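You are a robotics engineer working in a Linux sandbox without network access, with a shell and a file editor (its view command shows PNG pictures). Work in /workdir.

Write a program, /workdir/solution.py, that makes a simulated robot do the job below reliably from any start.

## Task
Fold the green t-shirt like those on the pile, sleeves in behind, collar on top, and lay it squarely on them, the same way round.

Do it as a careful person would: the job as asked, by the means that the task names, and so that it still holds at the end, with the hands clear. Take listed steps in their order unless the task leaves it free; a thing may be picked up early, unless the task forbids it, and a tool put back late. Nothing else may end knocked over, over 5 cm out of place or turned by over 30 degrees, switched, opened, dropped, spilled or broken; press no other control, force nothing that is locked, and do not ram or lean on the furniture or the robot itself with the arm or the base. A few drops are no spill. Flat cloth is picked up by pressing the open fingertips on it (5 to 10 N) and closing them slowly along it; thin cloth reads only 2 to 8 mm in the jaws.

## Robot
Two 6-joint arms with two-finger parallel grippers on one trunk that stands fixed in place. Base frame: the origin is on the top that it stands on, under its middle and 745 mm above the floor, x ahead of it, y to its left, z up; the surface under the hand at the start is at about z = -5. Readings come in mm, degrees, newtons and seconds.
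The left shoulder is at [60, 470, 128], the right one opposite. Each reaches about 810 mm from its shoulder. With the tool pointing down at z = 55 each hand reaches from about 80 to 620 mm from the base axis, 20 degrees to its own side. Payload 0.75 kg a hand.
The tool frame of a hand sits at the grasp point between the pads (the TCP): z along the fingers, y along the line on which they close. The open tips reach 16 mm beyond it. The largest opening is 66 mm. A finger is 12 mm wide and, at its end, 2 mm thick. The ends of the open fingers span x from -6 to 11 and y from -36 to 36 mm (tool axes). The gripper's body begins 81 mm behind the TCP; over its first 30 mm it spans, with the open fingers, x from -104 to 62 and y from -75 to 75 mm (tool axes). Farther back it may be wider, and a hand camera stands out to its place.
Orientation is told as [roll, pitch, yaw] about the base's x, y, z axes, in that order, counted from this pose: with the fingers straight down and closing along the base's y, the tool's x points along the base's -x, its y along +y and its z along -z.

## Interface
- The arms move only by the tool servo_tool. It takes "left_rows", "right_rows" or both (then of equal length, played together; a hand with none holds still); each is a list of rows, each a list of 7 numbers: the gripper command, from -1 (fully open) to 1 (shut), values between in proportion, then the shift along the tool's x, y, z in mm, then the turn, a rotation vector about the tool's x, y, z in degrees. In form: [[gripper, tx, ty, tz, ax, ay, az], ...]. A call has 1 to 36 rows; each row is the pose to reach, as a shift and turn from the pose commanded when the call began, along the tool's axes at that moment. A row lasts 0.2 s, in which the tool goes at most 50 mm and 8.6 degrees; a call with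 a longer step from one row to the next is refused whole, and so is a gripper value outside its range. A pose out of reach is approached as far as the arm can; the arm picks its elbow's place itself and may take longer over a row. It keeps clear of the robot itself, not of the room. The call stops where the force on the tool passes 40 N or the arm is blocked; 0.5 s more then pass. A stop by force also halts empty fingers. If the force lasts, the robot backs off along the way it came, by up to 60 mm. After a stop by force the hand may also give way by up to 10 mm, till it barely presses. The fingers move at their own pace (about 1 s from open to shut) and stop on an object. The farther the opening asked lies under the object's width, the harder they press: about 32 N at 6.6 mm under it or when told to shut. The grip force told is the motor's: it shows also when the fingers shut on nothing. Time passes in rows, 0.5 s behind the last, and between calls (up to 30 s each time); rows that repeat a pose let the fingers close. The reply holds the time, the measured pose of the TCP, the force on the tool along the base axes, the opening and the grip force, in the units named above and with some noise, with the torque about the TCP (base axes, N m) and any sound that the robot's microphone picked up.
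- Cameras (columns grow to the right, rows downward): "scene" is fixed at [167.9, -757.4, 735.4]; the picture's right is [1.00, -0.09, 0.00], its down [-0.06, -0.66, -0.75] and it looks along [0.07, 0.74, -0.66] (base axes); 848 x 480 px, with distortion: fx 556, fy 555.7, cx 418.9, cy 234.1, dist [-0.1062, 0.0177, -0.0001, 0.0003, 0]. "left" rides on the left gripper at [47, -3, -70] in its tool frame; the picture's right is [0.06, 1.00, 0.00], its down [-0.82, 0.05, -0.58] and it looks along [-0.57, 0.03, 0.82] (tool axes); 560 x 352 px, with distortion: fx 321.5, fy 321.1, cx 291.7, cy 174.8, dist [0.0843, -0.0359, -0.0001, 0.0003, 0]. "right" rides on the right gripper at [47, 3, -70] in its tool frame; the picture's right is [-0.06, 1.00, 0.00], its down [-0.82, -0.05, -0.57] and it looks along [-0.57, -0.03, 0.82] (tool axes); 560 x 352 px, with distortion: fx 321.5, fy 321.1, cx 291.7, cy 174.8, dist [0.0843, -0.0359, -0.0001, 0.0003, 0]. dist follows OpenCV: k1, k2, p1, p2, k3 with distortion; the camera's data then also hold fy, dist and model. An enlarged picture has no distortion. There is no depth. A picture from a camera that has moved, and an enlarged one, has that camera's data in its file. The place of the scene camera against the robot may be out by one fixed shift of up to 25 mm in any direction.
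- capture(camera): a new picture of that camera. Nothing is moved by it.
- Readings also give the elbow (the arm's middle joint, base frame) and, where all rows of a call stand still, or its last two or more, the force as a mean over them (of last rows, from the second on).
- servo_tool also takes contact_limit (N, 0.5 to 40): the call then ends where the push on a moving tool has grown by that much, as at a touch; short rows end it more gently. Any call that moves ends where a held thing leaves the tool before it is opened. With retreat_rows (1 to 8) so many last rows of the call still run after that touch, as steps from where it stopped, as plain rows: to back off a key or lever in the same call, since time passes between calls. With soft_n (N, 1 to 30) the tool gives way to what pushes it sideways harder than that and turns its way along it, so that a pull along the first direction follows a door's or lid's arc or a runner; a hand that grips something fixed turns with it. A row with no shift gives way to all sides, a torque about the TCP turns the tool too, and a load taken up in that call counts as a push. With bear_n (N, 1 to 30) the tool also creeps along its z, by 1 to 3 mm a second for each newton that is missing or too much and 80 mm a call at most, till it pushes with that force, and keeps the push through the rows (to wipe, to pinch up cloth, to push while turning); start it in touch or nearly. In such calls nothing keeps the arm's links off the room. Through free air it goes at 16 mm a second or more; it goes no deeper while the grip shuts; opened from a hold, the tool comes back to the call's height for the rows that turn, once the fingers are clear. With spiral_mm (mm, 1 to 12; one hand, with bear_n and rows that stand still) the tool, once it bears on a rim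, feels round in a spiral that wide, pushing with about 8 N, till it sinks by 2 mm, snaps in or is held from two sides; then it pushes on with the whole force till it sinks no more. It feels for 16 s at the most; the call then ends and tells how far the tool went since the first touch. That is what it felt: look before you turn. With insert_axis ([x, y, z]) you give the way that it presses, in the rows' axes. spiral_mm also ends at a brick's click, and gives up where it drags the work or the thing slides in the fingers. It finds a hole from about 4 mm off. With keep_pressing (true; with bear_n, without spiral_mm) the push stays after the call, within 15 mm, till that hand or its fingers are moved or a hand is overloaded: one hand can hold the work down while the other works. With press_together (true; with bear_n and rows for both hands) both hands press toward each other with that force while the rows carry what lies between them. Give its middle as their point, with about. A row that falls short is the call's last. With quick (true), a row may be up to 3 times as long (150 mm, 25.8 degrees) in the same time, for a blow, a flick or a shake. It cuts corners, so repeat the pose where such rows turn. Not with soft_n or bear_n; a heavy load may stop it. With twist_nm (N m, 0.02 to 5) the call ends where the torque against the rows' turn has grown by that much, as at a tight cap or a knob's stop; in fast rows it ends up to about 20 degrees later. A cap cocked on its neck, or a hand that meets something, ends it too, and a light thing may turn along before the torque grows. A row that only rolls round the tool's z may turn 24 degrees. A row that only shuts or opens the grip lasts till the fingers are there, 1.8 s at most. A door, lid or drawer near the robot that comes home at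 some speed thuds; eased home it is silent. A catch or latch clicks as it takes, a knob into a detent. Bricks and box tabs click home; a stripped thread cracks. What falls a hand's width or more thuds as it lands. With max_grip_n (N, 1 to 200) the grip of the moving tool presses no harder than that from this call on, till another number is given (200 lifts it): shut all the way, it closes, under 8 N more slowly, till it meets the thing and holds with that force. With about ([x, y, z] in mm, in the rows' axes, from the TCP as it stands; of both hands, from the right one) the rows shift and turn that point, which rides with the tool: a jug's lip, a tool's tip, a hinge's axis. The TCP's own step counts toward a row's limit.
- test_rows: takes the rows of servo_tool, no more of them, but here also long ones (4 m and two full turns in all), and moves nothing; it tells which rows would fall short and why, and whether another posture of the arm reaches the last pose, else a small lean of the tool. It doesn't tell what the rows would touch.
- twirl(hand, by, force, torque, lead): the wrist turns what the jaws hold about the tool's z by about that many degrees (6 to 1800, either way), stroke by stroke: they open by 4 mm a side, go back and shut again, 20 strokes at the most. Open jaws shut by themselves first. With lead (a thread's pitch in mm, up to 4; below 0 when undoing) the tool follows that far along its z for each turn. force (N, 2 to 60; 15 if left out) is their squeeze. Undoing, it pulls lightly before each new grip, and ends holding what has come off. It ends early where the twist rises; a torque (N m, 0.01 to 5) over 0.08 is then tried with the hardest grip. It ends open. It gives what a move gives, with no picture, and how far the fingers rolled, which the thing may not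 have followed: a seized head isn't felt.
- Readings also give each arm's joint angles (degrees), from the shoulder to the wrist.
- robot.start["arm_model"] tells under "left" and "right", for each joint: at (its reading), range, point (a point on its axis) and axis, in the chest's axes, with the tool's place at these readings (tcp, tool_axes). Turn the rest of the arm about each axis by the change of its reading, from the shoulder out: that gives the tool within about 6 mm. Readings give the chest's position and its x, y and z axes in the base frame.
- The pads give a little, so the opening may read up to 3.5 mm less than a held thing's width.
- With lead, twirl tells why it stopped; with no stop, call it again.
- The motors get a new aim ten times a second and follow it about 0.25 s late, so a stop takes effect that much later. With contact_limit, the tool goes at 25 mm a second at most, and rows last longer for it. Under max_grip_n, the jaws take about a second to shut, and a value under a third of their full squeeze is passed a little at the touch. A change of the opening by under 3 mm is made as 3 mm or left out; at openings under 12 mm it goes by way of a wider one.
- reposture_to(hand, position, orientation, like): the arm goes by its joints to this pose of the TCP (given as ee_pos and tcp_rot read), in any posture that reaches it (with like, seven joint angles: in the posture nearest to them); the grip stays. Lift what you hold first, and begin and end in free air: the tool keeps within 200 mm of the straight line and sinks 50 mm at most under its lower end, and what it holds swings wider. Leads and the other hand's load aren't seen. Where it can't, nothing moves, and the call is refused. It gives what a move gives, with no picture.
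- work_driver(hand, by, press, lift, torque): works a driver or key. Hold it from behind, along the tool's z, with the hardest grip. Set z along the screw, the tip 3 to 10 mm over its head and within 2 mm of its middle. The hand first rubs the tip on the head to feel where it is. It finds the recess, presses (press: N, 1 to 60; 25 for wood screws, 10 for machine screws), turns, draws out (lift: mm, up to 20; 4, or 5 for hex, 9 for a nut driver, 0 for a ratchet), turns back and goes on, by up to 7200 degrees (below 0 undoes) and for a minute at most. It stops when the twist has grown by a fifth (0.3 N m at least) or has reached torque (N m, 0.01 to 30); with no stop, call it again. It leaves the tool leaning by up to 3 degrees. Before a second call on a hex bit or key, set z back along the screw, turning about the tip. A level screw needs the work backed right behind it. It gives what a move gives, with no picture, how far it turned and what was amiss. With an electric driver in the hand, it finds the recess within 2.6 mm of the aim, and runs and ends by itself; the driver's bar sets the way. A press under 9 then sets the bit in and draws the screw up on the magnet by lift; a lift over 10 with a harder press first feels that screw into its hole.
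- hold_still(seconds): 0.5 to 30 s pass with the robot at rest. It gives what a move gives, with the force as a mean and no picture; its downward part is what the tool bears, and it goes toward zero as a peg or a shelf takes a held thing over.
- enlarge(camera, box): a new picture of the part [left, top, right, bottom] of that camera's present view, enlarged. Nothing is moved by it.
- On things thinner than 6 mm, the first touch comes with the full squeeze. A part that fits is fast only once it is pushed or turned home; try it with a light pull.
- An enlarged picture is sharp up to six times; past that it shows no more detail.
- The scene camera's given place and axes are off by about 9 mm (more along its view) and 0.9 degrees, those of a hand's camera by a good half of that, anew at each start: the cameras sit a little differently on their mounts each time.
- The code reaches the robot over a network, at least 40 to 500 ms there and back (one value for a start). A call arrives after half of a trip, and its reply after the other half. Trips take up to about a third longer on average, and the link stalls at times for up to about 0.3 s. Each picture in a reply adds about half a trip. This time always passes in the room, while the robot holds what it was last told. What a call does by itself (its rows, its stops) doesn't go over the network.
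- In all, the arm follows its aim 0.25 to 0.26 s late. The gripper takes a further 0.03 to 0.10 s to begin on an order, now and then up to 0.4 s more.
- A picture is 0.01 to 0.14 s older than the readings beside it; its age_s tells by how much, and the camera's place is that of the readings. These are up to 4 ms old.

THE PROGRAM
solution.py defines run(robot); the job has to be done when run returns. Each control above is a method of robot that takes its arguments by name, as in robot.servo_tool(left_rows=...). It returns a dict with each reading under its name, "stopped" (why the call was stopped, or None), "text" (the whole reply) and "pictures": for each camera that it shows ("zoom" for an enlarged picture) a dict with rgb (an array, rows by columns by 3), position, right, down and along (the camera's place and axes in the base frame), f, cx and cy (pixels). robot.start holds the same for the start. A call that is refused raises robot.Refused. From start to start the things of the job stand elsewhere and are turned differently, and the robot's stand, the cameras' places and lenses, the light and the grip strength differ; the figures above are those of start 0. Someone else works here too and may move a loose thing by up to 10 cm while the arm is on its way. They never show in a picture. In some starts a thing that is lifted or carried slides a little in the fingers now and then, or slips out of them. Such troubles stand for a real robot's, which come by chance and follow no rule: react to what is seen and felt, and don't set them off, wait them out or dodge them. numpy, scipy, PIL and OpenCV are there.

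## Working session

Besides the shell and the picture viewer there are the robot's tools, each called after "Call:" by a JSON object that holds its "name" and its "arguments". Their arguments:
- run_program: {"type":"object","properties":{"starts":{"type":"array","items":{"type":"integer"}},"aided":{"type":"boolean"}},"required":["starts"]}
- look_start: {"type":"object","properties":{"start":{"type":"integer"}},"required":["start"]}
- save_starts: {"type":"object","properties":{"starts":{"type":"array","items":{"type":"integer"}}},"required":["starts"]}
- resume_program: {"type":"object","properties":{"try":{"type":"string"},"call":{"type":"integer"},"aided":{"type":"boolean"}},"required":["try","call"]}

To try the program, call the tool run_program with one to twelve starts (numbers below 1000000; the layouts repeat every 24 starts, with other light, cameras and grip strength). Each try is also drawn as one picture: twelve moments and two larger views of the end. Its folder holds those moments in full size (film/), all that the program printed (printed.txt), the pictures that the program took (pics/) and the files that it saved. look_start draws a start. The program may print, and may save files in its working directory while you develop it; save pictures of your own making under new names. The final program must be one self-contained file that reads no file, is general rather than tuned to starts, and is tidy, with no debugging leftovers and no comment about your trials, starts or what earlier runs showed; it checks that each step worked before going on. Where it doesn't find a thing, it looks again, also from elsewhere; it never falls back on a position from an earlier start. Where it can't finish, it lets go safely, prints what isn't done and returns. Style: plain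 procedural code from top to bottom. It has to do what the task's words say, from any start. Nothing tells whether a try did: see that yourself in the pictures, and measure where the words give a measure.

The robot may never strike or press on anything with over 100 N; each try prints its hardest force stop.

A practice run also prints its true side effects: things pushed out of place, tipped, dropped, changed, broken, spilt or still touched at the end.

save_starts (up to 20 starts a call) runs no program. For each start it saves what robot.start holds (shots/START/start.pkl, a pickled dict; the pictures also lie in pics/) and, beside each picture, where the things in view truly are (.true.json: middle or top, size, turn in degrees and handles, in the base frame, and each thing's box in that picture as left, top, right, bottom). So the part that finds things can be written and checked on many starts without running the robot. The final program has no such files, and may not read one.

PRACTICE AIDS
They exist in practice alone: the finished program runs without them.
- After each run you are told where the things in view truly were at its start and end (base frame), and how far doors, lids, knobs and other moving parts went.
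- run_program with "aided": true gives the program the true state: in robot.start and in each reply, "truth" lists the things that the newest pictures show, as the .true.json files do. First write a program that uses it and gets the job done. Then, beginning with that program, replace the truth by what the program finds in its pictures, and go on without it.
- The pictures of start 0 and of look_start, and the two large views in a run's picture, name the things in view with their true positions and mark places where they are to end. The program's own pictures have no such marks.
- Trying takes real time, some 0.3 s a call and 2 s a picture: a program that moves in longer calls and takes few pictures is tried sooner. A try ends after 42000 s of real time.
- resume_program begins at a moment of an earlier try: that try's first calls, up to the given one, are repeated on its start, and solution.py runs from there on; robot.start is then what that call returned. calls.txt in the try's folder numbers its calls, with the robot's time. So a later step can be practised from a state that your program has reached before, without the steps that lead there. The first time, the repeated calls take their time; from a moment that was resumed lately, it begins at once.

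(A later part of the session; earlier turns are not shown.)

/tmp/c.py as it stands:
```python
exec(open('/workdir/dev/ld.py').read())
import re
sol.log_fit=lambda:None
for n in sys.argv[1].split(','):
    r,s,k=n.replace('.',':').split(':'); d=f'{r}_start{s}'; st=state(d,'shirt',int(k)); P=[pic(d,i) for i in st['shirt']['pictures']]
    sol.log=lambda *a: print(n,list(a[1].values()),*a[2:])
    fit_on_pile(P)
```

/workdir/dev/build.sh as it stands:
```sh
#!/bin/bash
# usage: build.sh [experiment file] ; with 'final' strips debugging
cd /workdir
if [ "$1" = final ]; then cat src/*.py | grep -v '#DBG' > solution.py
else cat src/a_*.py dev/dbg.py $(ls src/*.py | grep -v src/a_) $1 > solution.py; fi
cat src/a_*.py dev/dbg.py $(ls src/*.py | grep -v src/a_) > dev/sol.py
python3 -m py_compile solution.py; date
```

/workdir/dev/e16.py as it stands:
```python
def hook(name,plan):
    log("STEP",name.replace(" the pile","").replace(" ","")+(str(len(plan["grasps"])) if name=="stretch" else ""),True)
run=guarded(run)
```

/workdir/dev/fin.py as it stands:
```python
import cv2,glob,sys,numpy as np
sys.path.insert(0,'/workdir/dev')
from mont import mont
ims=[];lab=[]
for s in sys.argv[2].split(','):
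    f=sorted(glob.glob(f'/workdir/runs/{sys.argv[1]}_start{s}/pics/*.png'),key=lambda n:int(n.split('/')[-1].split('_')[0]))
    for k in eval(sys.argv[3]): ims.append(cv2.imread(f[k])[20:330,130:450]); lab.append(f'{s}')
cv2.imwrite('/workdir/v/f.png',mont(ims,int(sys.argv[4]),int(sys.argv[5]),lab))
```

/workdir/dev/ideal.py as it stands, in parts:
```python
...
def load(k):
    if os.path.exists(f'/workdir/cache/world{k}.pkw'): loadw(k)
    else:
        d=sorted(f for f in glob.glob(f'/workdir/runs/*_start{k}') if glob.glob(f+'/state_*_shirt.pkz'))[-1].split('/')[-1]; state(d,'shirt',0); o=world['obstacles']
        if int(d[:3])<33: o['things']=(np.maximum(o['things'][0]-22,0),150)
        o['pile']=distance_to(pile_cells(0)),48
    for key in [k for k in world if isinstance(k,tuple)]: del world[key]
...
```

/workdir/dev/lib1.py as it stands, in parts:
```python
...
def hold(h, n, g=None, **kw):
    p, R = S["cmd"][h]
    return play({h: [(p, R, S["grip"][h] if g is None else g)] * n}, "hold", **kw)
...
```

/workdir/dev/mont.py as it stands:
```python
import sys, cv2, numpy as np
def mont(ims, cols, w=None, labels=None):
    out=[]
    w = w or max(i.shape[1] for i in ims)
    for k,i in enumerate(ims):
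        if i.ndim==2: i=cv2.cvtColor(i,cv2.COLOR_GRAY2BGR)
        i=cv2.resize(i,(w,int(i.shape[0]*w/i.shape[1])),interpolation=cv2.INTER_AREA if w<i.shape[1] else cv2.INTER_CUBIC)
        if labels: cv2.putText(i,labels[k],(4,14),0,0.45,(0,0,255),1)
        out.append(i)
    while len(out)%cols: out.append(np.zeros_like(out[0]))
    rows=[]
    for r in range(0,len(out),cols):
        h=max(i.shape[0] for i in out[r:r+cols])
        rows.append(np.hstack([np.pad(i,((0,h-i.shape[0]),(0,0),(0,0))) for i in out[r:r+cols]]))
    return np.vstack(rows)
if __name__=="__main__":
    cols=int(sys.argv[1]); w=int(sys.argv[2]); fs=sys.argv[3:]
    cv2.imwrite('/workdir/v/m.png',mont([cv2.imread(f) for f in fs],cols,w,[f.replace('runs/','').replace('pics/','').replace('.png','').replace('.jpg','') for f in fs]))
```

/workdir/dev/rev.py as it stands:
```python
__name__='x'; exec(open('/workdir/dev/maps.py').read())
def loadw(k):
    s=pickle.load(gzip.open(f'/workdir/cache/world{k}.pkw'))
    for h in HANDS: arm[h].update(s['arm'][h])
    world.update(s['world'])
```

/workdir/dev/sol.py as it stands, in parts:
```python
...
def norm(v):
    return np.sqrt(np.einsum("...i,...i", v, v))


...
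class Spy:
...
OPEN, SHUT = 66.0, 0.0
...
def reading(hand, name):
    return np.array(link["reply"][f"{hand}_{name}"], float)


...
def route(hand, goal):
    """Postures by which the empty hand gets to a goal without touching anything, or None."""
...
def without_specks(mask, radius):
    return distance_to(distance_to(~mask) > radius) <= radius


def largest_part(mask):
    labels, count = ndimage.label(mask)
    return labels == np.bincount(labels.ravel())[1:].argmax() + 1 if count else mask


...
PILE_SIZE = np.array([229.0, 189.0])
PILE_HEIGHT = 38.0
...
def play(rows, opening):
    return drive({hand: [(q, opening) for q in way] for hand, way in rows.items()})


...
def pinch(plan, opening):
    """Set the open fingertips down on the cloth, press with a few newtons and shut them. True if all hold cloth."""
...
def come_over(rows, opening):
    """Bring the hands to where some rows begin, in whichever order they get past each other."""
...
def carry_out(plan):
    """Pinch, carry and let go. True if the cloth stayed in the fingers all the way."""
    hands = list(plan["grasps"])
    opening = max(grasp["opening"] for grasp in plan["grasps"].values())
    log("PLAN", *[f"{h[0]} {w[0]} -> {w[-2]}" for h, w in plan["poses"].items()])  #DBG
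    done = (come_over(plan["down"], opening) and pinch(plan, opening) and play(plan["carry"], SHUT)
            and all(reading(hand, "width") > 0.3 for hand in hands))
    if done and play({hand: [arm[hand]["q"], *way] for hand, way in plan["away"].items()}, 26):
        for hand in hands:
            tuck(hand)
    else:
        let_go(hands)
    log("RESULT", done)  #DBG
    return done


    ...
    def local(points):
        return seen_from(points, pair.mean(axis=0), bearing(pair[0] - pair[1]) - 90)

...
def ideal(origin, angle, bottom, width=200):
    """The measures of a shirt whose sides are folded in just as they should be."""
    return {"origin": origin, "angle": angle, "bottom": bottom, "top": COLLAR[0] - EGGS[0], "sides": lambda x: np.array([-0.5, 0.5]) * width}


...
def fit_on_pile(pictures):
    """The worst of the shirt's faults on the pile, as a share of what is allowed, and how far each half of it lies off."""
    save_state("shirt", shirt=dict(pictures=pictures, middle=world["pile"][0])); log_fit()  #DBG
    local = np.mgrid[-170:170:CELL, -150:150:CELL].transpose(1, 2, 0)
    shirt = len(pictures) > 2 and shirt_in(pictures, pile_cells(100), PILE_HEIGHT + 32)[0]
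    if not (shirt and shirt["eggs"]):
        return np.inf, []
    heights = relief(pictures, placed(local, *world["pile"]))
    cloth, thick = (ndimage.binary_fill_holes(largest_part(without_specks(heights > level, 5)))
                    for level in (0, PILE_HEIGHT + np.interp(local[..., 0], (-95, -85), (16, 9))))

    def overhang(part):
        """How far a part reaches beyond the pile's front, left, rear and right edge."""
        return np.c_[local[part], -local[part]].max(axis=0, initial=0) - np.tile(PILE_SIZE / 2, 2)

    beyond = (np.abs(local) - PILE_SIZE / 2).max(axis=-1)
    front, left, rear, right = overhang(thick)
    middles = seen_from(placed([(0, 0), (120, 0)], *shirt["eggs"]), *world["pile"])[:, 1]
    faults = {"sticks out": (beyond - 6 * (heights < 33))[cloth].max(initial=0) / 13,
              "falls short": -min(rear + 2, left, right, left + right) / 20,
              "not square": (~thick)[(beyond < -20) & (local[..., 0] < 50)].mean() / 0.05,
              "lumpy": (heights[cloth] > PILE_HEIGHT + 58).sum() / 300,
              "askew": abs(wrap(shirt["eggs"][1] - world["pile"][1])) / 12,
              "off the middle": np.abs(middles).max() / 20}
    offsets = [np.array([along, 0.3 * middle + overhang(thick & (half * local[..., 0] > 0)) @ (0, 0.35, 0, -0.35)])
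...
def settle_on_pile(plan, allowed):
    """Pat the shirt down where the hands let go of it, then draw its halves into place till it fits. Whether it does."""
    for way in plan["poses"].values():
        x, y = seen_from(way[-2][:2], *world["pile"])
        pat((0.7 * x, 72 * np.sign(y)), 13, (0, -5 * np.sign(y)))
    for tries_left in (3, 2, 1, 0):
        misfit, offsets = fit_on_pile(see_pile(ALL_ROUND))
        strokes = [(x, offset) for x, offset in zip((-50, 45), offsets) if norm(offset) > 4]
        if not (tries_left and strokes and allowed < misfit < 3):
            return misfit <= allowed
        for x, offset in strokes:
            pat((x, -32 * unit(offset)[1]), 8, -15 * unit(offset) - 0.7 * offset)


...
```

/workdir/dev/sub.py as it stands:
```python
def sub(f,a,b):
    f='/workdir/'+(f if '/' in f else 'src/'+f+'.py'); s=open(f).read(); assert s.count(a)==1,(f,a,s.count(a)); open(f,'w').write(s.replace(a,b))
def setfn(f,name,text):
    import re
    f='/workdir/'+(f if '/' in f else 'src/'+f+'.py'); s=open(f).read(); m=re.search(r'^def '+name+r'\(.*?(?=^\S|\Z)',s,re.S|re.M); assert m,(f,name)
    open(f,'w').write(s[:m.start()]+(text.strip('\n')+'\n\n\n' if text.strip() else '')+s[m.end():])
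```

View /workdir/runs/054_start242/film.png

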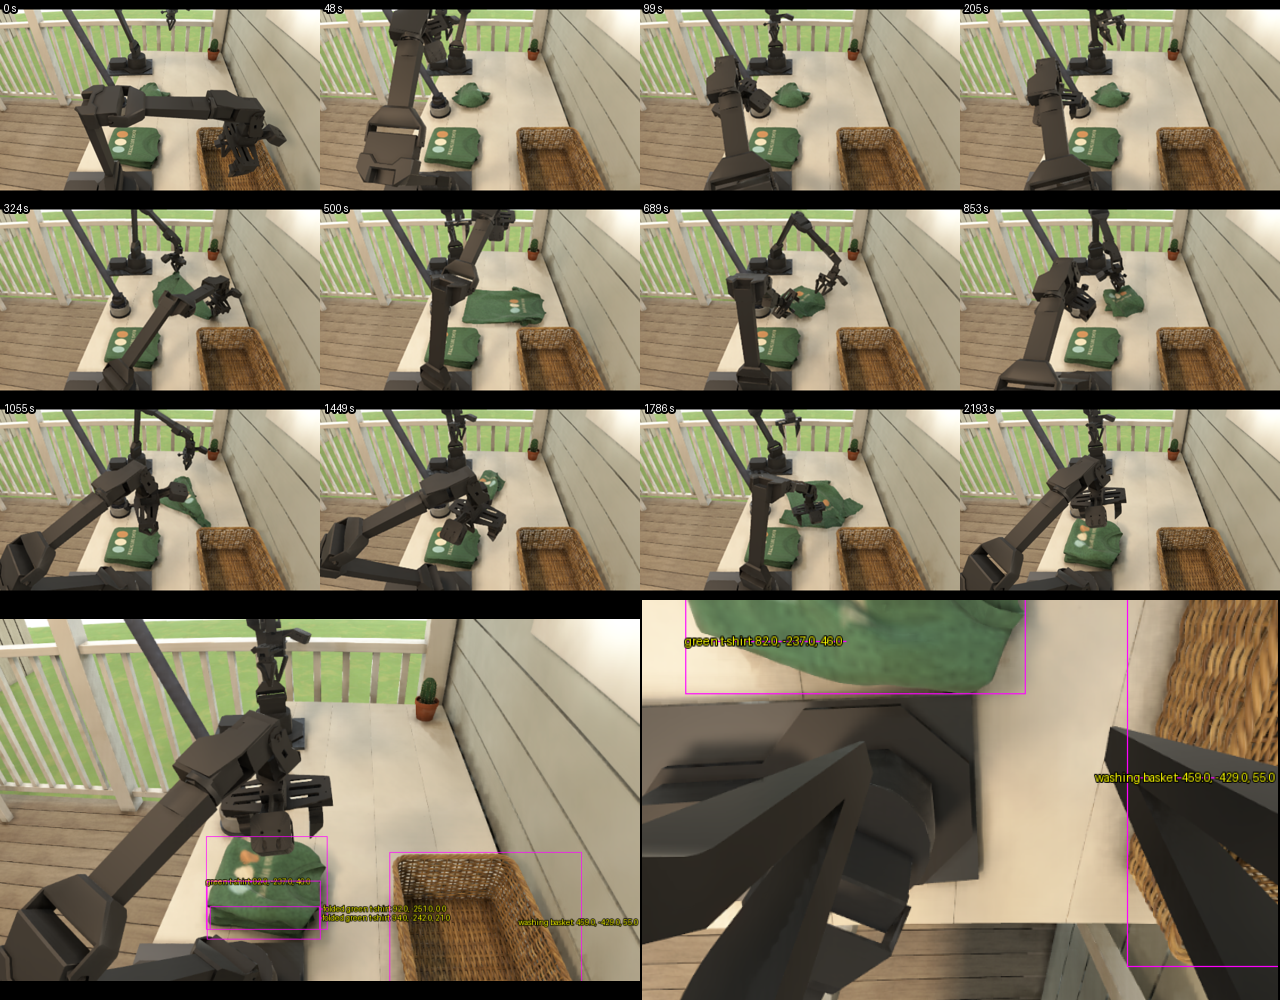

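```bash
cd /workdir; export OMP_NUM_THREADS=1; python3 - <<'EOF'
exec(open('dev/sub.py').read())
sub('i_fold','''    cloth, thick = (ndimage.binary_fill_holes(largest_part(without_specks(heights > level, 5)))
                    for level in (0, PILE_HEIGHT + np.interp(local[..., 0], (-95, -85), (16, 9))))
''','''    beyond, beyond_folds = ((np.abs(points) - PILE_SIZE / 2).max(axis=-1) for points in (local, np.minimum(local, (0, np.inf))))
    cloth, thick = (ndimage.binary_fill_holes(largest_part(without_specks(heights > level, 5)))
                    for level in (0, PILE_HEIGHT + np.interp(beyond_folds, (-30, -18, -7, 4), (9, 15, 15, -5))))
''')
sub('i_fold','''    beyond = (np.abs(local) - PILE_SIZE / 2).max(axis=-1)
''','')
sub('i_fold','''if norm(offset) > 4]
        if not (tries_left and strokes and allowed < misfit < 3):''','''if norm(offset) > (4 if misfit > allowed else 10)]
        if not (tries_left and strokes and 0.7 < misfit < 3):''')
sub('f_carry','''    done = (come_over(plan["down"], opening) and pinch(plan, opening) and play(plan["carry"], SHUT)
            and all(reading(hand, "width") > 0.3 for hand in hands))
''','''    pinched = come_over(plan["down"], opening) and pinch(plan, opening)
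    done = pinched and play(plan["carry"], SHUT) and all(reading(hand, "width") > 0.3 for hand in hands)
    if not done:
        print("The cloth was not carried all the way." if pinched else "The fingers got no proper hold.")
''')
EOF
dev/build.sh; cp /tmp/a.txt /tmp/a0.txt; cp /tmp/b.txt /tmp/b0.txt
(timeout 300 python3 /tmp/c.py 049.130:9,049.130:31,049.170:20,049.170:39,049.170:54,049.171:31,049.171:42,049.177:21,049.177:41,049.180:12,049.184:9,049.186:39,049.188:46,052.177:0 > /tmp/a.txt &  timeout 300 python3 /tmp/c.py 049.172:28,049.172:39,049.173:54,049.175:19,049.175:37,049.177:8,049.177:32,049.186:29,049.188:8,049.188:20,051.177:0,051.177:2,051.177:3,053.177:0 > /tmp/b.txt; wait); grep -v "^On" /tmp/a.txt; echo; grep -v "^On" /tmp/b.txt; awk '{t=$2; if($4=="capture"){printf "c"} else printf " %.1f", t-p; p=t}' <(sed -n 735,860p runs/054_start243/calls.txt)
```

```text
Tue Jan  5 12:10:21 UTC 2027
049.130:9 [0.58, 0.23, 0.0, 0.03, 0.75, 0.89] [ 6.5 -1.5 -7.5] [0.  3.1] [ 0.  -7.5]
049.130:31 [0.88, 0.72, 0.02, 0.0, 0.61, 1.31] [  2.5 -11.5  14.5] [ 0.  17.7] [0.  7.5]
049.170:20 [1.35, 0.72, 0.0, 0.0, 0.13, 0.25] [ 16.5   6.5 -17.5] [ 4.5 -4.8] [ 0.  -7.9]
049.170:39 [0.12, 0.82, 0.18, 0.0, 0.28, 0.96] [16.5 -1.5 16.5] [ 4.5 10. ] [ 0.  12.1]
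049.170:54 [1.35, 0.82, 0.34, 0.02, 0.03, 1.43] [ 16.5 -17.5  16.5] [ 4.5 19.5] [ 0.  20.5]
049.171:31 [1.19, 0.23, 0.02, 0.07, 0.04, 0.26] [  6.5   0.5 -15.5] [ 0.  -4.8] [ 0.  -7.2]
049.171:42 [1.04, 0.62, 0.11, 0.07, 0.06, 0.36] [ 14.5 -13.5   4.5] [2.5 6.6] [0.  8.5]
049.177:21 [1.96, 0.72, 0.04, 0.07, 0.26, 0.53] [ 12.5 -25.5  14.5] [0.5 9.6] [ 0.  17.9]
049.177:41 [1.5, 0.53, 0.0, 0.06, 0.12, 1.12] [ 12.5 -19.5   2.5] [ 0.5 12.8] [ 0.  14.4]
049.180:12 [1.35, -0.07, 0.17, 0.01, 0.11, 0.75] [  0.5 -17.5  -5.5] [0.  0.4] [0.  0.6]
049.184:9 [0.58, 0.53, 0.04, 0.0, 0.42, 1.08] [12.5 -3.5 -3.5] [0.5 0.9] [ 0.  -6.5]
049.186:39 [0.73, 0.82, 0.0, 0.0, 0.13, 1.23] [ 6.5 -7.5 16.5] [ 0.  11.3] [ 0.  15.8]
049.188:46 [1.04, 0.82, 0.28, 0.06, 0.36, 0.76] [ 18.5  16.5 -13.5] [ 6.5 -8.9] [  0.  -15.1]
052.177:0 [2.12, 0.82, 2.44, 0.0, 0.27, 2.87] [ -3.5 -25.5  16.5] [ 0.  38.2] [ 0.  25.6]

049.172:28 [0.27, 0.23, 0.0, 0.0, 0.1, 0.18] [ 4.5 -3.5  4.5] [0. 1.] [0.  2.5]
049.172:39 [0.58, 0.62, 0.01, 0.0, 0.24, 0.63] [12.5 12.5 -7.5] [ 0.5 -3. ] [ 0.  -3.2]
049.173:54 [0.0, 0.25, 0.0, 0.0, 0.2, 0.13] [6.5 0.5 4.5] [0.  4.2] [ 0.  -2.2]
049.175:19 [0.42, 0.42, 0.01, 0.02, 0.42, 0.44] [10.5 -5.5  8.5] [0.  7.5] [0.  0.9]
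049.175:37 [0.12, 0.45, 0.0, 0.01, 0.05, 0.09] [10.5  2.5  6.5] [ 0.  -0.2] [0.  0.9]
049.177:8 [0.12, 0.42, 0.0, 0.23, 0.4, 0.33] [ 4.5  8.5 -1.5] [ 0.  -1.1] [ 0.  -6.2]
049.177:32 [0.88, 0.12, 0.0, 0.02, 0.4, 0.46] [  4.5  -5.5 -11.5] [0.  4.2] [ 0.  -4.4]
049.186:29 [0.0, 0.45, 0.0, 0.0, 0.34, 0.31] [8.5 0.5 8.5] [ 0. -0.] [0.  4.6]
049.188:8 [0.88, 0.33, 0.0, 0.0, 0.33, 0.8] [  8.5 -11.5  -9.5] [0.  0.5] [ 0.  -4.1]
049.188:20 [0.58, 0.33, 0.0, 0.09, 0.15, 0.62] [ 8.5 -7.5 -7.5] [ 0. 10.] [0.  1.9]
051.177:0 [0.27, 0.82, 0.0, 0.02, 0.15, 1.27] [ 2.5 -3.5 16.5] [ 0.  14.6] [ 0.  13.4]
051.177:2 [0.27, 0.42, 0.0, 0.01, 0.92, 1.09] [-1.5  8.5 -3.5] [0.  0.3] [  0.  -12.8]
051.177:3 [0.88, 0.82, 0.06, 0.0, 0.42, 1.37] [  2.5 -11.5  16.5] [ 0. 18.] [ 0.  12.8]
053.177:0 [0.88, 0.82, 0.1, 0.0, 0.26, 1.56] [  2.5 -11.5  16.5] [ 0.  19.1] [ 0.  17.2]
 1483.3 2.7 1.6 2.6c 2.2c 2.3c 2.2c 2.4c 2.4c 3.0c 2.2c 2.4c 4.1c 2.4c 2.5c 2.4c 2.4c 2.7c 1.8 3.0c 3.0c 1.8 3.0 2.8c 2.1 4.0c 5.0c 1.8 3.6 3.2c 2.3 3.5c 2.1 2.7c 4.1 1.4 1.6 6.4 1.5 2.6 3.0c 2.9c 1.7 4.5 1.9c 2.4c 2.4c 2.5 3.0 1.4 5.8 6.8 1.5 2.6 2.8c 2.4c 1.7 2.8c 2.5c 2.7c 3.3 2.1 1.4 1.6 5.2 2.4 1.6 1.8 2.6c 2.5c 1.8 2.6c 2.5c 3.0c 2.4c 3.1c 4.3 1.4 5.8 6.8 1.8 1.8 2.5c 2.4c
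```

```bash
cd /workdir; export OMP_NUM_THREADS=1; ls cache/*.pkw; sed -n 1,14p dev/t_way.py | cut -c1-220; cat dev/worlds.py | head -20; sed -n 55,113p src/c_move.py
```

```text
cache/world12.pkw
cache/world15.pkw
cache/world18.pkw
cache/world3.pkw
import sys; A=sys.argv[1:]; sys.argv=sys.argv[:1]
exec(open('/workdir/dev/ideal.py').read())
for k in eval(A[0]+','):
    load(k); R=np.random.default_rng(0); room=depth_in(free_top()); n=0; out=[]; t=time.time()
    while n<int(A[1]):
        c=R.uniform((-600,-500),(600,500)); a=R.uniform(-180,180)
        if at(room,placed(box(-115,115,95),c,a)).min()<10: continue
        if ease_for_both(*(placed([(40,y)],c,a) for y in (-60,60)),[0])[0]<-20: continue
        n+=1; p=sol.lift_onto_pile(sol.ideal(c-47*heading(a),a,-66))
        if p: out.append(f"{p['hold']:.0f}/{p['twist']:.0f}/{p['off']:.0f}")
    print(k,np.round(world['pile'][0]),round(world['pile'][1]),*out,f'{time.time()-t:.0f}s')
exec(open('/workdir/dev/ld.py').read())
def worlds():
    W={}
    for f in sorted(glob.glob('/workdir/runs/*_start*/')):
        d=f.split('/')[-2]
        if glob.glob(f+'state_*.pkz'): W[int(d.split('start')[1].split('_')[0])%24]=d
    return dict(sorted(W.items()))
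        for hand, (_, aim, lead) in plans.items():
            q, opening = paths[hand][last - 1]
            arm[hand].update(aim=aim, q=q, lead=lead, opening=opening)
            if not reached:
                arm[hand].update(aim=chain(read_joints(hand))[2:], q=true_joints(hand), unsure=True)
        log_reply("drive", list(paths))  #DBG
        if not reached:
            return False
        first = last
    return True


def joint_steps(begin, end, pace=1.0):
    """Postures from one to another, so close together that each makes a row."""
    for count in itertools.count(max(1, int(np.abs(end - begin).max() / (10 * pace)))):
        steps = np.linspace(begin, end, count + 1)
        tcp, axes = chain(steps)[2:]
        if norm(np.diff(tcp, axis=0)).max() < 42 * pace and norm(turn_of(inverse(axes[:-1]) @ axes[1:])).max() < 7.5 * pace:
            return list(steps[1:])


def route(hand, goal):
    """Postures by which the empty hand gets to a goal without touching anything, or None."""
    begin, other = arm[hand]["q"], arm[OTHER[hand]]["q"]
    margin = min(20, clearance(hand, begin, other) - 2, clearance(hand, goal, other) - 2)
    lowest = min(world["table"] + 120, *(tool_pose(hand, q)[0][2] - 5 for q in (begin, goal)))

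    def drawn_in(q, share, scatter):
        q = np.r_[q[0], (q + (TUCKED - q) * share)[1:5], q[5]] + scatter * DICE.normal(size=6)
        return q.clip(*(JOINT_RANGE + (4, -4)).T) if scatter else q

    plain = [(0, 0), (.3, 0), (0, .3), (.3, .3), (.6, 0), (0, .6), (.6, .6), (1, .3), (.3, 1), (1, 1)]
    detours = [(*shares, 0) for shares in plain] + list(DICE.uniform(0, [0.7, 0.7, 30], (200, 3)))
    for leave, arrive, scatter in detours if clearance(hand, goal, other) > 4 else ():
        stops = [begin, drawn_in(begin, leave, scatter), drawn_in(goal, arrive, scatter), goal]
        legs = [(a, b) for a, b in zip(stops, stops[1:]) if norm(a - b) > 0]
        way = np.vstack([goal] + [np.linspace(a, b, 2 + int(np.abs(b - a).max() / 3)) for a, b in legs])
        if clearance(hand, way, other).min() > margin and tool_pose(hand, way)[0][:, 2].min() > lowest:
            return [q for a, b in legs for q in joint_steps(a, b, pace=2.0) + [b]] + [goal]
    return None


def go_to(hand, goal, opening=OPEN, rest=0, make_room=True):
    """Move an empty hand through free air and let it rest for some rows. True if it got there."""
    if arm[hand]["unsure"]:
        settle_aim(hand)
    way = route(hand, goal)
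    if way is None and make_room and arm[OTHER[hand]]["opening"] > SHUT and tuck(OTHER[hand]):
        way = route(hand, goal)
    return way is not None and drive({hand: [(q, opening) for q in way + [goal] * rest]})


def tuck(hand):
    """Draw an arm in over its own foot, out of the other's way and view."""
    q = arm[hand]["q"]
    goal = np.r_[np.clip(q[0], -110, 110), TUCKED[1:5], q[5]]
    return norm(goal - q) < 5 or go_to(hand, goal, make_room=False)
```

```bash
cd /workdir; export OMP_NUM_THREADS=1; cat > dev/t_pat.py <<'EOF'
import sys; A=sys.argv[1:]; sys.argv=sys.argv[:1]
exec(open('/workdir/dev/ideal.py').read())
got=[]
sol.tuck=lambda h:True
sol.play=lambda rows,o: got.append(list(rows)[0][0])
def co(rows,o):
    for h in HANDS: arm[h]['q']=np.r_[0,TUCKED[1:5],0]
    return all(sol.route(h,r[0]) is not None for h,r in rows.items())
sol.come_over=co
for k in eval(A[0]):
    try: load(k)
    except Exception as e: print(k,'none'); continue
    out=''
    for a in [((22,72),13,(0,-5)),((22,-72),13,(0,5))]+[((x,32*s),8,(0,24*s)) for x in (-50,45) for s in (1,-1)]+[((-50,0),8,(-20,0))]:
        got.clear(); sol.pat(*a); out+=got[0] if got else '-'
    print(k,np.round(world['pile'][0]),round(world['pile'][1]),out)
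EOF
(timeout 400 python3 dev/t_pat.py "range(12)" > /tmp/a.txt 2>&1 & timeout 400 python3 dev/t_pat.py "range(12,24)" > /tmp/b.txt 2>&1; wait); cat /tmp/a.txt /tmp/b.txt; awk '{t=$2; if($4=="capture"){printf "c"} else printf " %.1f", t-p; p=t}' <(sed -n 660,740p runs/054_start243/calls.txt)
```

```text
0 [ 160. -179.] -18 rrrrrrr
1 [ 139. -232.] -33 rrrrrrr
2 [  88. -241.] -5 rrrrrrr
3 [ 42. 217.] 204 lllllll
4 [ 194. -206.] 0 rrrrrrr
5 [ 169. -217.] -10 rrrrrrr
6 [  24. -195.] -29 rrrrrrr
7 [ 170. -179.] 7 rrrrrrr
8 none
9 [ 165. -206.] 3 rrrrrrr
10 none
11 none
12 [-56. 210.] 220 lllllll
13 [ 120. -258.] -18 rrrrrrr
14 none
15 [ 51. 197.] 202 lllllll
16 [  37. -197.] 22 rrrrrrr
17 none
18 [-39. 152.] 191 lllllll
19 [  56. -233.] 20 rrrrrrr
20 none
21 [ 164. -159.] 7 rrrrrrr
22 none
23 [ -52. -233.] 25 rrrrrrr
 1359.4 6.9 7.1 1.4 2.3 2.9 2.2 2.4 1.4 1.5 2.4 1.6 2.6c 2.2c 2.2c 2.2c 2.5c 2.5c 3.1c 2.2c 2.4c 3.4 2.8 1.6 2.5c 2.3c 2.2c 2.2c 2.4c 2.4c 3.0c 2.3c 2.5c 3.6 2.8 1.4 1.6 2.7 1.4 2.6c 2.2c 2.2c 2.3c 2.4c 2.4c 3.0c 2.2c 2.4c 3.5 2.7 1.6 2.6c 2.2
```

```bash
cd /workdir; export OMP_NUM_THREADS=1; dev/build.sh dev/e16.py; (cd /tmp/mk; timeout 300 python3 -u /workdir/dev/mock.py 018_start2 130,90,0 | grep -E '^(Step|The |Not done|On the|CRASH|  File|[A-Za-z]*Error)' | head -12); cp -r src dev/src_055; dev/build.sh final; cp solution.py dev/final_055.py; diff dev/final_054.py solution.py
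```

```text
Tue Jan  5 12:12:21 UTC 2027
Step 1: sides in
Step 2: in half
Step 3: onto the pile
On the pile, the worst fault is "lumpy", at 1233% of what is allowed.
Step 4: look
Step 5: look
Step 6: look
Step 7: look
Not done: the shirt is not to be found within reach on the table.
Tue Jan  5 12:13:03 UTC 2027
898,899c898,901
<     done = (come_over(plan["down"], opening) and pinch(plan, opening) and play(plan["carry"], SHUT)
<             and all(reading(hand, "width") > 0.3 for hand in hands))
---
>     pinched = come_over(plan["down"], opening) and pinch(plan, opening)
>     done = pinched and play(plan["carry"], SHUT) and all(reading(hand, "width") > 0.3 for hand in hands)
>     if not done:
>         print("The cloth was not carried all the way." if pinched else "The fingers got no proper hold.")
1682a1685
>     beyond, beyond_folds = ((np.abs(points) - PILE_SIZE / 2).max(axis=-1) for points in (local, np.minimum(local, (0, np.inf))))
1684c1687
<                     for level in (0, PILE_HEIGHT + np.interp(local[..., 0], (-95, -85), (16, 9))))
---
>                     for level in (0, PILE_HEIGHT + np.interp(beyond_folds, (-30, -18, -7, 4), (9, 15, 15, -5))))
1690d1692
<     beyond = (np.abs(local) - PILE_SIZE / 2).max(axis=-1)
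1713,1714c1715,1716
<         strokes = [(x, offset) for x, offset in zip((-50, 45), offsets) if norm(offset) > 4]
<         if not (tries_left and strokes and allowed < misfit < 3):
---
>         strokes = [(x, offset) for x, offset in zip((-50, 45), offsets) if norm(offset) > (4 if misfit > allowed else 10)]
>         if not (tries_left and strokes and 0.7 < misfit < 3):
```

Call:
{"name": "run_program", "arguments": {"starts": [252,253,254,255,256,257,258,259,260,261,262,263], "aided": false}}

```text
start 252: the program ran to its end; ended at 4118 s after 1736 calls; force stops 0; side effects: none; picture: runs/055_start252/film.png
truly, at the start (base frame, mm): green t-shirt middle [68.0, -156.0, 13.0], its own corners (two of the hem, then the upper outer ends) [[118.0, -133.0, -5.0], [63.0, -161.0, -7.0], [36.0, -93.0, -7.0], [110.0, -271.0, -7.0]], the middle of its top edge [21.0, -190.0, -7.0], 22% lying open
truly, at the end (base frame, mm): green t-shirt middle [-48.0, 216.0, 48.0], its own corners (two of the hem, then the upper outer ends) [[-60.0, 120.0, 35.0], [-140.0, 213.0, 39.0], [-65.0, 154.0, 52.0], [-107.0, 202.0, 49.0]], the middle of its top edge [-138.0, 164.0, 35.0], 27% lying open; folded green t-shirt middle [-57.0, 216.0, 23.0], turned 129.0 degrees; folded green t-shirt middle [-60.0, 227.0, 2.0], turned 126.0 degrees
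Step 1: shake
Step 2: trail
Step 3: stretch
Step 4: shoulders
Step 5: left side
Step 6: shake
Step 7: trail
Step 8: stretch
Step 9: shake
Step 10: stretch
Step 11: shake
Step 12: stretch
Step 13: shoulders
Step 14: shoulders
Step 15: shake
Step 16: stretch
Step 17: shoulders
Step 18: shake
Step 19: stretch
Step 20: shake
Step 21: stretch
Step 22: shoulders
Step 23: shake
Step 24: trail
Step 25: stretch
Step 26: shake
Step 27: stretch
Step 28: again
Step 29: shoulders
Step 30: shoulders
Step 31: shake
Step 32: stretch
Step 33: shoulders
Step 34: sides in
Step 35: in half
Step 36: onto the pile
On the pile, the worst fault is "off the middle", at 119% of what is allowed.
On the pile, the worst fault is "sticks out", at 135% of what is allowed.
Step 37: shake
Step 38: trail
Step 39: trail
Step 40: stretch
Step 41: shake
Step 42: trail
Step 43: stretch
Step 44: shake
Step 45: stretch
Step 46: shake
Step 47: stretch
Step 48: shake
Step 49: stretch
Step 50: shoulders
Step 51: sides in
Step 52: in half
Step 53: shake
Step 54: stretch
Step 55: shake
Step 56: stretch
Step 57: shoulders
Step 58: shake
Step 59: trail
Step 60: stretch
Step 61: shoulders
Step 62: shake
Step 63: stretch
Step 64: shake
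Step 65: stretch
Step 66: again
Step 67: shoulders
Step 68: shake
Step 69: stretch
Step 70: shoulders
Step 71: sides in
Step 72: in half
Step 73: onto the pile
On the pile, the worst fault is "sticks out", at 58% of what is allowed.
The shirt is folded and lies on the pile.

start 253: the program ran to its end; ended at 857 s after 393 calls; force stops 0; side effects: none; picture: runs/055_start253/film.png
truly, at the start (base frame, mm): green t-shirt middle [173.0, 47.0, 19.0], its own corners (two of the hem, then the upper outer ends) [[121.0, 27.0, 0.0], [177.0, 52.0, -1.0], [201.0, -17.0, -1.0], [137.0, 165.0, -1.0]], the middle of its top edge [221.0, 79.0, -1.0], 22% lying open; washing basket middle [397.0, -477.0, 63.0], turned -98.0 degrees; porch cactus middle [672.0, 507.0, 78.0], turned -102.0 degrees; folded green t-shirt middle [126.0, -259.0, 29.0], turned -108.0 degrees; folded green t-shirt middle [121.0, -272.0, 8.0], turned -111.0 degrees
truly, at the end (base frame, mm): green t-shirt middle [117.0, -257.0, 53.0], its own corners (two of the hem, then the upper outer ends) [[203.0, -224.0, 40.0], [163.0, -330.0, 45.0], [166.0, -265.0, 58.0], [186.0, -288.0, 60.0]], the middle of its top edge [206.0, -295.0, 41.0], 28% lying open; folded green t-shirt middle [126.0, -259.0, 29.0], turned -108.0 degrees; folded green t-shirt middle [121.0, -272.0, 8.0], turned -111.0 degrees; washing basket middle [397.0, -477.0, 63.0], turned -98.0 degrees
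Step 1: shake
Step 2: trail
Step 3: trail
Step 4: stretch
Step 5: shake
Step 6: stretch
Step 7: shake
Step 8: stretch
Step 9: again
Step 10: shoulders
Step 11: sides in
Step 12: in half
Step 13: onto the pile
On the pile, the worst fault is "sticks out", at 88% of what is allowed.
The shirt is folded and lies on the pile.

start 254: the program ran to its end; ended at 1652 s after 792 calls; force stops 0; side effects: none; picture: runs/055_start254/film.png
truly, at the start (base frame, mm): green t-shirt middle [111.0, 173.0, 16.0], its own corners (two of the hem, then the upper outer ends) [[57.0, 162.0, -3.0], [116.0, 178.0, -4.0], [129.0, 106.0, -5.0], [95.0, 295.0, -4.0]], the middle of its top edge [164.0, 197.0, -4.0], 22% lying open; washing basket middle [541.0, -214.0, 59.0], turned -75.0 degrees; folded green t-shirt middle [215.0, -211.0, 25.0], turned -98.0 degrees; folded green t-shirt middle [211.0, -217.0, 4.0], turned -101.0 degrees
truly, at the end (base frame, mm): green t-shirt middle [209.0, -201.0, 50.0], its own corners (two of the hem, then the upper outer ends) [[242.0, -158.0, 37.0], [263.0, -249.0, 37.0], [256.0, -157.0, 59.0], [249.0, -242.0, 57.0]], the middle of its top edge [311.0, -235.0, 37.0], 26% lying open; folded green t-shirt middle [215.0, -211.0, 25.0], turned -98.0 degrees; folded green t-shirt middle [211.0, -217.0, 4.0], turned -101.0 degrees
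Step 1: shake
Step 2: trail
Step 3: stretch
Step 4: right side
Step 5: hem
Step 6: shoulders
Step 7: sides in
Step 8: shake
Step 9: trail
Step 10: stretch
Step 11: shake
Step 12: stretch
Step 13: right side
Step 14: again
Step 15: shoulders
Step 16: sides in
Step 17: in half
Step 18: onto the pile
On the pile, the worst fault is "sticks out", at 319% of what is allowed.
Step 19: shake
Step 20: trail
Step 21: stretch
Step 22: edge
Step 23: hem
Step 24: shoulders
Step 25: hem
Step 26: sides in
Step 27: in half
Step 28: aside
Step 29: onto the pile
On the pile, the worst fault is "off the middle", at 93% of what is allowed.
The shirt is folded and lies on the pile.

start 255: the program ran to its end; ended at 544 s after 286 calls; force stops 0; side effects: none; picture: runs/055_start255/film.png
truly, at the start (base frame, mm): green t-shirt middle [68.0, 130.0, 19.0], its own corners (two of the hem, then the upper outer ends) [[27.0, 92.0, 1.0], [70.0, 137.0, -1.0], [119.0, 82.0, -1.0], [-11.0, 225.0, -1.0]], the middle of its top edge [100.0, 178.0, -1.0], 22% lying open; washing basket middle [557.0, -274.0, 63.0], turned -73.0 degrees; porch cactus middle [382.0, 733.0, 78.0], turned -77.0 degrees; folded green t-shirt middle [102.0, -215.0, 29.0], turned -69.0 degrees; folded green t-shirt middle [105.0, -218.0, 8.0], turned -72.0 degrees
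truly, at the end (base frame, mm): green t-shirt middle [95.0, -215.0, 54.0], its own corners (two of the hem, then the upper outer ends) [[158.0, -145.0, 41.0], [129.0, -252.0, 40.0], [124.0, -149.0, 59.0], [125.0, -217.0, 55.0]], the middle of its top edge [200.0, -180.0, 42.0], 27% lying open; folded green t-shirt middle [102.0, -215.0, 29.0], turned -69.0 degrees; folded green t-shirt middle [105.0, -218.0, 8.0], turned -72.0 degrees
Step 1: shake
The fingers got no proper hold.
Step 2: shake
Step 3: trail
Step 4: stretch
Step 5: shoulders
Step 6: sides in
Step 7: in half
Step 8: onto the pile
On the pile, the worst fault is "off the middle", at 55% of what is allowed.
The shirt is folded and lies on the pile.

start 256: the program ran to its end; ended at 865 s after 443 calls; force stops 0; side effects: none; picture: runs/055_start256/film.png
truly, at the start (base frame, mm): green t-shirt middle [49.0, 179.0, 13.0], its own corners (two of the hem, then the upper outer ends) [[-1.0, 155.0, -6.0], [53.0, 185.0, -7.0], [82.0, 117.0, -7.0], [3.0, 293.0, -7.0]], the middle of its top edge [94.0, 215.0, -7.0], 22% lying open; washing basket middle [481.0, -293.0, 57.0], turned -77.0 degrees
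truly, at the end (base frame, mm): green t-shirt middle [34.0, -189.0, 48.0], its own corners (two of the hem, then the upper outer ends) [[95.0, -95.0, 39.0], [121.0, -193.0, 35.0], [66.0, -139.0, 50.0], [89.0, -211.0, 62.0]], the middle of its top edge [129.0, -153.0, 35.0], 26% lying open; folded green t-shirt middle [37.0, -198.0, 23.0], turned -68.0 degrees; folded green t-shirt middle [39.0, -200.0, 2.0], turned -71.0 degrees; washing basket middle [481.0, -293.0, 57.0], turned -77.0 degrees
Step 1: shake
The fingers got no proper hold.
Step 2: shake
Step 3: stretch
Step 4: edge
Step 5: sides in
Step 6: in half
Step 7: shake
Step 8: trail
Step 9: stretch
Step 10: shoulders
Step 11: sides in
Step 12: in half
Step 13: onto the pile
On the pile, the worst fault is "sticks out", at 104% of what is allowed.
On the pile, the worst fault is "sticks out", at 73% of what is allowed.
The shirt is folded and lies on the pile.

start 257: the program ran to its end; ended at 1520 s after 764 calls; force stops 0; side effects: none; picture: runs/055_start257/film.png
truly, at the start (base frame, mm): green t-shirt middle [101.0, 172.0, 21.0], its own corners (two of the hem, then the upper outer ends) [[56.0, 140.0, 2.0], [103.0, 179.0, 1.0], [145.0, 118.0, 0.0], [35.0, 277.0, 1.0]], the middle of its top edge [139.0, 216.0, 1.0], 22% lying open; washing basket middle [568.0, -300.0, 64.0], turned -81.0 degrees; folded green t-shirt middle [188.0, -169.0, 30.0], turned -97.0 degrees; folded green t-shirt middle [186.0, -179.0, 9.0], turned -100.0 degrees; porch cactus middle [530.0, 721.0, 79.0], turned -85.0 degrees
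truly, at the end (base frame, mm): green t-shirt middle [181.0, -155.0, 54.0], its own corners (two of the hem, then the upper outer ends) [[263.0, -96.0, 42.0], [217.0, -208.0, 42.0], [236.0, -110.0, 58.0], [223.0, -211.0, 60.0]], the middle of its top edge [292.0, -178.0, 42.0], 28% lying open; folded green t-shirt middle [189.0, -168.0, 30.0], turned -97.0 degrees; folded green t-shirt middle [186.0, -179.0, 9.0], turned -100.0 degrees
Step 1: shake
Step 2: trail
Step 3: stretch
Step 4: shake
Step 5: stretch
Step 6: again
Step 7: shoulders
Step 8: sides in
Step 9: in half
Step 10: onto the pile
On the pile, the worst fault is "off the middle", at 117% of what is allowed.
Step 11: shake
Step 12: trail
Step 13: stretch
Step 14: shake
Step 15: trail
Step 16: stretch
Step 17: edge
Step 18: sides in
Step 19: shake
Step 20: trail
Step 21: stretch
Step 22: shake
Step 23: stretch
Step 24: hem
Step 25: sides in
Step 26: in half
Step 27: onto the pile
On the pile, the worst fault is "off the middle", at 102% of what is allowed.
On the pile, the worst fault is "sticks out", at 73% of what is allowed.
The shirt is folded and lies on the pile.

start 258: the program ran to its end; ended at 646 s after 289 calls; force stops 0; side effects: none; picture: runs/055_start258/film.png
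truly, at the start (base frame, mm): green t-shirt middle [18.0, 234.0, 18.0], its own corners (two of the hem, then the upper outer ends) [[-25.0, 199.0, -1.0], [21.0, 240.0, -2.0], [64.0, 181.0, -3.0], [-51.0, 336.0, -2.0]], the middle of its top edge [55.0, 279.0, -2.0], 22% lying open; washing basket middle [516.0, -193.0, 61.0], turned -73.0 degrees; folded green t-shirt middle [198.0, -172.0, 27.0], turned -79.0 degrees; folded green t-shirt middle [199.0, -182.0, 6.0], turned -82.0 degrees
truly, at the end (base frame, mm): green t-shirt middle [193.0, -168.0, 52.0], its own corners (two of the hem, then the upper outer ends) [[252.0, -92.0, 42.0], [276.0, -189.0, 43.0], [239.0, -107.0, 54.0], [235.0, -198.0, 50.0]], the middle of its top edge [306.0, -160.0, 40.0], 28% lying open; folded green t-shirt middle [198.0, -172.0, 27.0], turned -79.0 degrees; folded green t-shirt middle [199.0, -182.0, 6.0], turned -82.0 degrees
Step 1: shake
The fingers got no proper hold.
Step 2: shake
Step 3: trail
Step 4: stretch
Step 5: shoulders
Step 6: sides in
Step 7: in half
Step 8: onto the pile
On the pile, the worst fault is "off the middle", at 59% of what is allowed.
The shirt is folded and lies on the pile.

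start 259: the program ran to its end; ended at 2145 s after 861 calls; force stops 0; side effects: none; picture: runs/055_start259/film.png
truly, at the start (base frame, mm): green t-shirt middle [126.0, 107.0, 12.0], its own corners (two of the hem, then the upper outer ends) [[74.0, 86.0, -7.0], [130.0, 113.0, -8.0], [155.0, 43.0, -8.0], [88.0, 224.0, -8.0]], the middle of its top edge [173.0, 140.0, -8.0], 22% lying open; folded green t-shirt middle [61.0, -235.0, 22.0], turned -70.0 degrees; folded green t-shirt middle [61.0, -246.0, 1.0], turned -73.0 degrees
truly, at the end (base frame, mm): green t-shirt middle [63.0, -226.0, 48.0], its own corners (two of the hem, then the upper outer ends) [[112.0, -133.0, 33.0], [139.0, -254.0, 38.0], [86.0, -184.0, 52.0], [123.0, -235.0, 34.0]], the middle of its top edge [168.0, -204.0, 34.0], 27% lying open; folded green t-shirt middle [61.0, -235.0, 22.0], turned -70.0 degrees; folded green t-shirt middle [61.0, -246.0, 1.0], turned -73.0 degrees; washing basket middle [399.0, -493.0, 56.0], turned -97.0 degrees
Step 1: shake
Step 2: trail
Step 3: stretch
Step 4: again
Step 5: shoulders
Step 6: sides in
Step 7: shake
Step 8: trail
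Step 9: stretch
Step 10: shake
Step 11: stretch
Step 12: hem
Step 13: edge
Step 14: shake
Step 15: stretch
Step 16: again
Step 17: hem
Step 18: edge
Step 19: right side
Step 20: hem
The fingers got no proper hold.
Step 21: left side
Step 22: hem
Step 23: right side
Step 24: sides in
Step 25: shoulders
Step 26: shake
Step 27: stretch
Step 28: shoulders
Step 29: hem
Step 30: sides in
Step 31: in half
Step 32: onto the pile
On the pile, the worst fault is "falls short", at 82% of what is allowed.
The shirt is folded and lies on the pile.

start 260: the program ran to its end; ended at 1013 s after 468 calls; force stops 0; side effects: none; picture: runs/055_start260/film.png
truly, at the start (base frame, mm): green t-shirt middle [28.0, 181.0, 18.0], its own corners (two of the hem, then the upper outer ends) [[-27.0, 179.0, 0.0], [34.0, 184.0, -2.0], [34.0, 111.0, -2.0], [34.0, 303.0, -2.0]], the middle of its top edge [84.0, 194.0, -2.0], 22% lying open; washing basket middle [340.0, -313.0, 62.0], turned -93.0 degrees; porch cactus middle [524.0, 692.0, 77.0], turned -97.0 degrees
truly, at the end (base frame, mm): green t-shirt middle [-23.0, -207.0, 54.0], its own corners (two of the hem, then the upper outer ends) [[51.0, -149.0, 40.0], [54.0, -236.0, 44.0], [30.0, -156.0, 68.0], [19.0, -215.0, 44.0]], the middle of its top edge [84.0, -183.0, 40.0], 26% lying open; folded green t-shirt middle [-15.0, -210.0, 28.0], turned -76.0 degrees; folded green t-shirt middle [-14.0, -217.0, 7.0], turned -79.0 degrees; washing basket middle [340.0, -313.0, 62.0], turned -93.0 degrees
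Step 1: shake
Step 2: trail
Step 3: stretch
Step 4: edge
Step 5: left side
Step 6: sides in
Step 7: shake
Step 8: stretch
Step 9: again
Step 10: left side
Step 11: shoulders
Step 12: sides in
Step 13: in half
Step 14: onto the pile
On the pile, the worst fault is "sticks out", at 58% of what is allowed.
The shirt is folded and lies on the pile.

start 261: the program ran to its end; ended at 5817 s after 2689 calls; force stops 0; side effects: none; picture: runs/055_start261/film.png
truly, at the start (base frame, mm): green t-shirt middle [88.0, 206.0, 19.0], its own corners (two of the hem, then the upper outer ends) [[34.0, 192.0, 0.0], [93.0, 211.0, -1.0], [109.0, 139.0, -2.0], [65.0, 327.0, -1.0]], the middle of its top edge [139.0, 232.0, -1.0], 22% lying open; washing basket middle [478.0, -303.0, 62.0], turned -86.0 degrees; folded green t-shirt middle [166.0, -163.0, 29.0], turned -83.0 degrees; folded green t-shirt middle [168.0, -167.0, 7.0], turned -85.0 degrees
truly, at the end (base frame, mm): green t-shirt middle [137.0, -155.0, 52.0], its own corners (two of the hem, then the upper outer ends) [[201.0, -117.0, 48.0], [192.0, -197.0, 44.0], [207.0, -133.0, 40.0], [191.0, -182.0, 54.0]], the middle of its top edge [267.0, -153.0, 40.0], 31% lying open; folded green t-shirt middle [149.0, -157.0, 29.0], turned -95.0 degrees; folded green t-shirt middle [168.0, -168.0, 7.0], turned -86.0 degrees; washing basket middle [478.0, -303.0, 62.0], turned -86.0 degrees
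Step 1: shake
Step 2: trail
Step 3: stretch
Step 4: shoulders
Step 5: right side
Step 6: hem
Step 7: shoulders
Step 8: sides in
Step 9: shake
Step 10: trail
Step 11: stretch
Step 12: shake
Step 13: stretch
Step 14: again
Step 15: shoulders
Step 16: edge
Step 17: hem
Step 18: shoulders
Step 19: sides in
Step 20: in half
Step 21: onto the pile
On the pile, the worst fault is "off the middle", at 115% of what is allowed.
On the pile, the worst fault is "falls short", at 125% of what is allowed.
Step 22: shake
Step 23: trail
Step 24: stretch
Step 25: edge
Step 26: edge
Step 27: hem
Step 28: edge
Step 29: edge
Step 30: shake
Step 31: stretch
Step 32: edge
Step 33: hem
Step 34: edge
Step 35: edge
Step 36: shake
Step 37: trail
Step 38: stretch
Step 39: edge
Step 40: edge
Step 41: hem
Step 42: edge
Step 43: edge
Step 44: shake
Step 45: stretch
Step 46: shake
Step 47: trail
Step 48: stretch
Step 49: edge
Step 50: shake
Step 51: trail
Step 52: stretch
Step 53: shake
Step 54: stretch
Step 55: edge
Step 56: edge
Step 57: hem
Step 58: edge
Step 59: edge
Step 60: shake
Step 61: stretch
Step 62: edge
Step 63: edge
Step 64: hem
Step 65: edge
Step 66: edge
Step 67: shake
Step 68: stretch
Step 69: shake
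Step 70: trail
Step 71: stretch
Step 72: shake
Step 73: trail
Step 74: stretch
Step 75: hem
Step 76: shake
Step 77: trail
Step 78: stretch
Step 79: again
Step 80: shake
Step 81: stretch
Step 82: shake
Step 83: stretch
Step 84: shake
Step 85: stretch
Step 86: right side
Step 87: sides in
Step 88: shake
Step 89: trail
Step 90: stretch
Step 91: edge
Step 92: sides in
Step 93: shake
Step 94: trail
Step 95: stretch
Step 96: shake
Step 97: stretch
Step 98: hem
Step 99: shoulders
Step 100: shake
Step 101: stretch
Step 102: shoulders
Step 103: hem
Step 104: shoulders
Step 105: sides in
Step 106: in half
The fingers got no proper hold.
Step 107: in half
Step 108: onto the pile
The fingers got no proper hold.
Step 109: onto the pile
On the pile, the worst fault is "sticks out", at 104% of what is allowed.
On the pile, the worst fault is "sticks out", at 73% of what is allowed.
The shirt is folded and lies on the pile.

start 262: the program ran to its end; ended at 1058 s after 520 calls; force stops 0; side effects: none; picture: runs/055_start262/film.png
truly, at the start (base frame, mm): green t-shirt middle [140.0, 106.0, 17.0], its own corners (two of the hem, then the upper outer ends) [[88.0, 89.0, -2.0], [145.0, 112.0, -3.0], [166.0, 42.0, -4.0], [109.0, 225.0, -3.0]], the middle of its top edge [189.0, 137.0, -3.0], 22% lying open; folded green t-shirt middle [76.0, -252.0, 26.0], turned -95.0 degrees; folded green t-shirt middle [74.0, -263.0, 5.0], turned -98.0 degrees; porch cactus middle [626.0, 564.0, 76.0], turned -94.0 degrees
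truly, at the end (base frame, mm): green t-shirt middle [74.0, -252.0, 52.0], its own corners (two of the hem, then the upper outer ends) [[160.0, -229.0, 41.0], [140.0, -316.0, 43.0], [110.0, -212.0, 59.0], [121.0, -297.0, 41.0]], the middle of its top edge [180.0, -248.0, 38.0], 27% lying open; folded green t-shirt middle [76.0, -252.0, 26.0], turned -95.0 degrees; folded green t-shirt middle [74.0, -263.0, 5.0], turned -98.0 degrees; washing basket middle [503.0, -451.0, 60.0], turned -90.0 degrees
Step 1: shake
Step 2: trail
Step 3: stretch
Step 4: again
Step 5: shoulders
Step 6: sides in
Step 7: in half
Step 8: shoulders
The cloth was not carried all the way.
Step 9: shake
Step 10: trail
Step 11: stretch
Step 12: shoulders
Step 13: sides in
Step 14: in half
Step 15: onto the pile
On the pile, the worst fault is "off the middle", at 86% of what is allowed.
On the pile, the worst fault is "falls short", at 62% of what is allowed.
The shirt is folded and lies on the pile.

start 263: the program ran to its end; ended at 553 s after 265 calls; force stops 0; side effects: none; picture: runs/055_start263/film.png
truly, at the start (base frame, mm): green t-shirt middle [-11.0, 150.0, 12.0], its own corners (two of the hem, then the upper outer ends) [[-66.0, 151.0, -7.0], [-5.0, 153.0, -8.0], [-9.0, 80.0, -9.0], [1.0, 272.0, -8.0]], the middle of its top edge [46.0, 161.0, -8.0], 22% lying open; washing basket middle [326.0, -312.0, 55.0], turned -91.0 degrees; porch cactus middle [466.0, 700.0, 71.0], turned -95.0 degrees; folded green t-shirt middle [-43.0, -234.0, 21.0], turned -65.0 degrees
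truly, at the end (base frame, mm): green t-shirt middle [-43.0, -238.0, 46.0], its own corners (two of the hem, then the upper outer ends) [[4.0, -139.0, 34.0], [-7.0, -254.0, 33.0], [-5.0, -184.0, 50.0], [-10.0, -238.0, 42.0]], the middle of its top edge [50.0, -201.0, 36.0], 26% lying open; folded green t-shirt middle [-43.0, -234.0, 21.0], turned -65.0 degrees; folded green t-shirt middle [-42.0, -246.0, 0.0], turned -68.0 degrees; washing basket middle [326.0, -312.0, 55.0], turned -91.0 degrees
Step 1: shake
Step 2: trail
Step 3: stretch
Step 4: shoulders
Step 5: sides in
Step 6: in half
Step 7: onto the pile
On the pile, the worst fault is "sticks out", at 73% of what is allowed.
The shirt is folded and lies on the pile.
```

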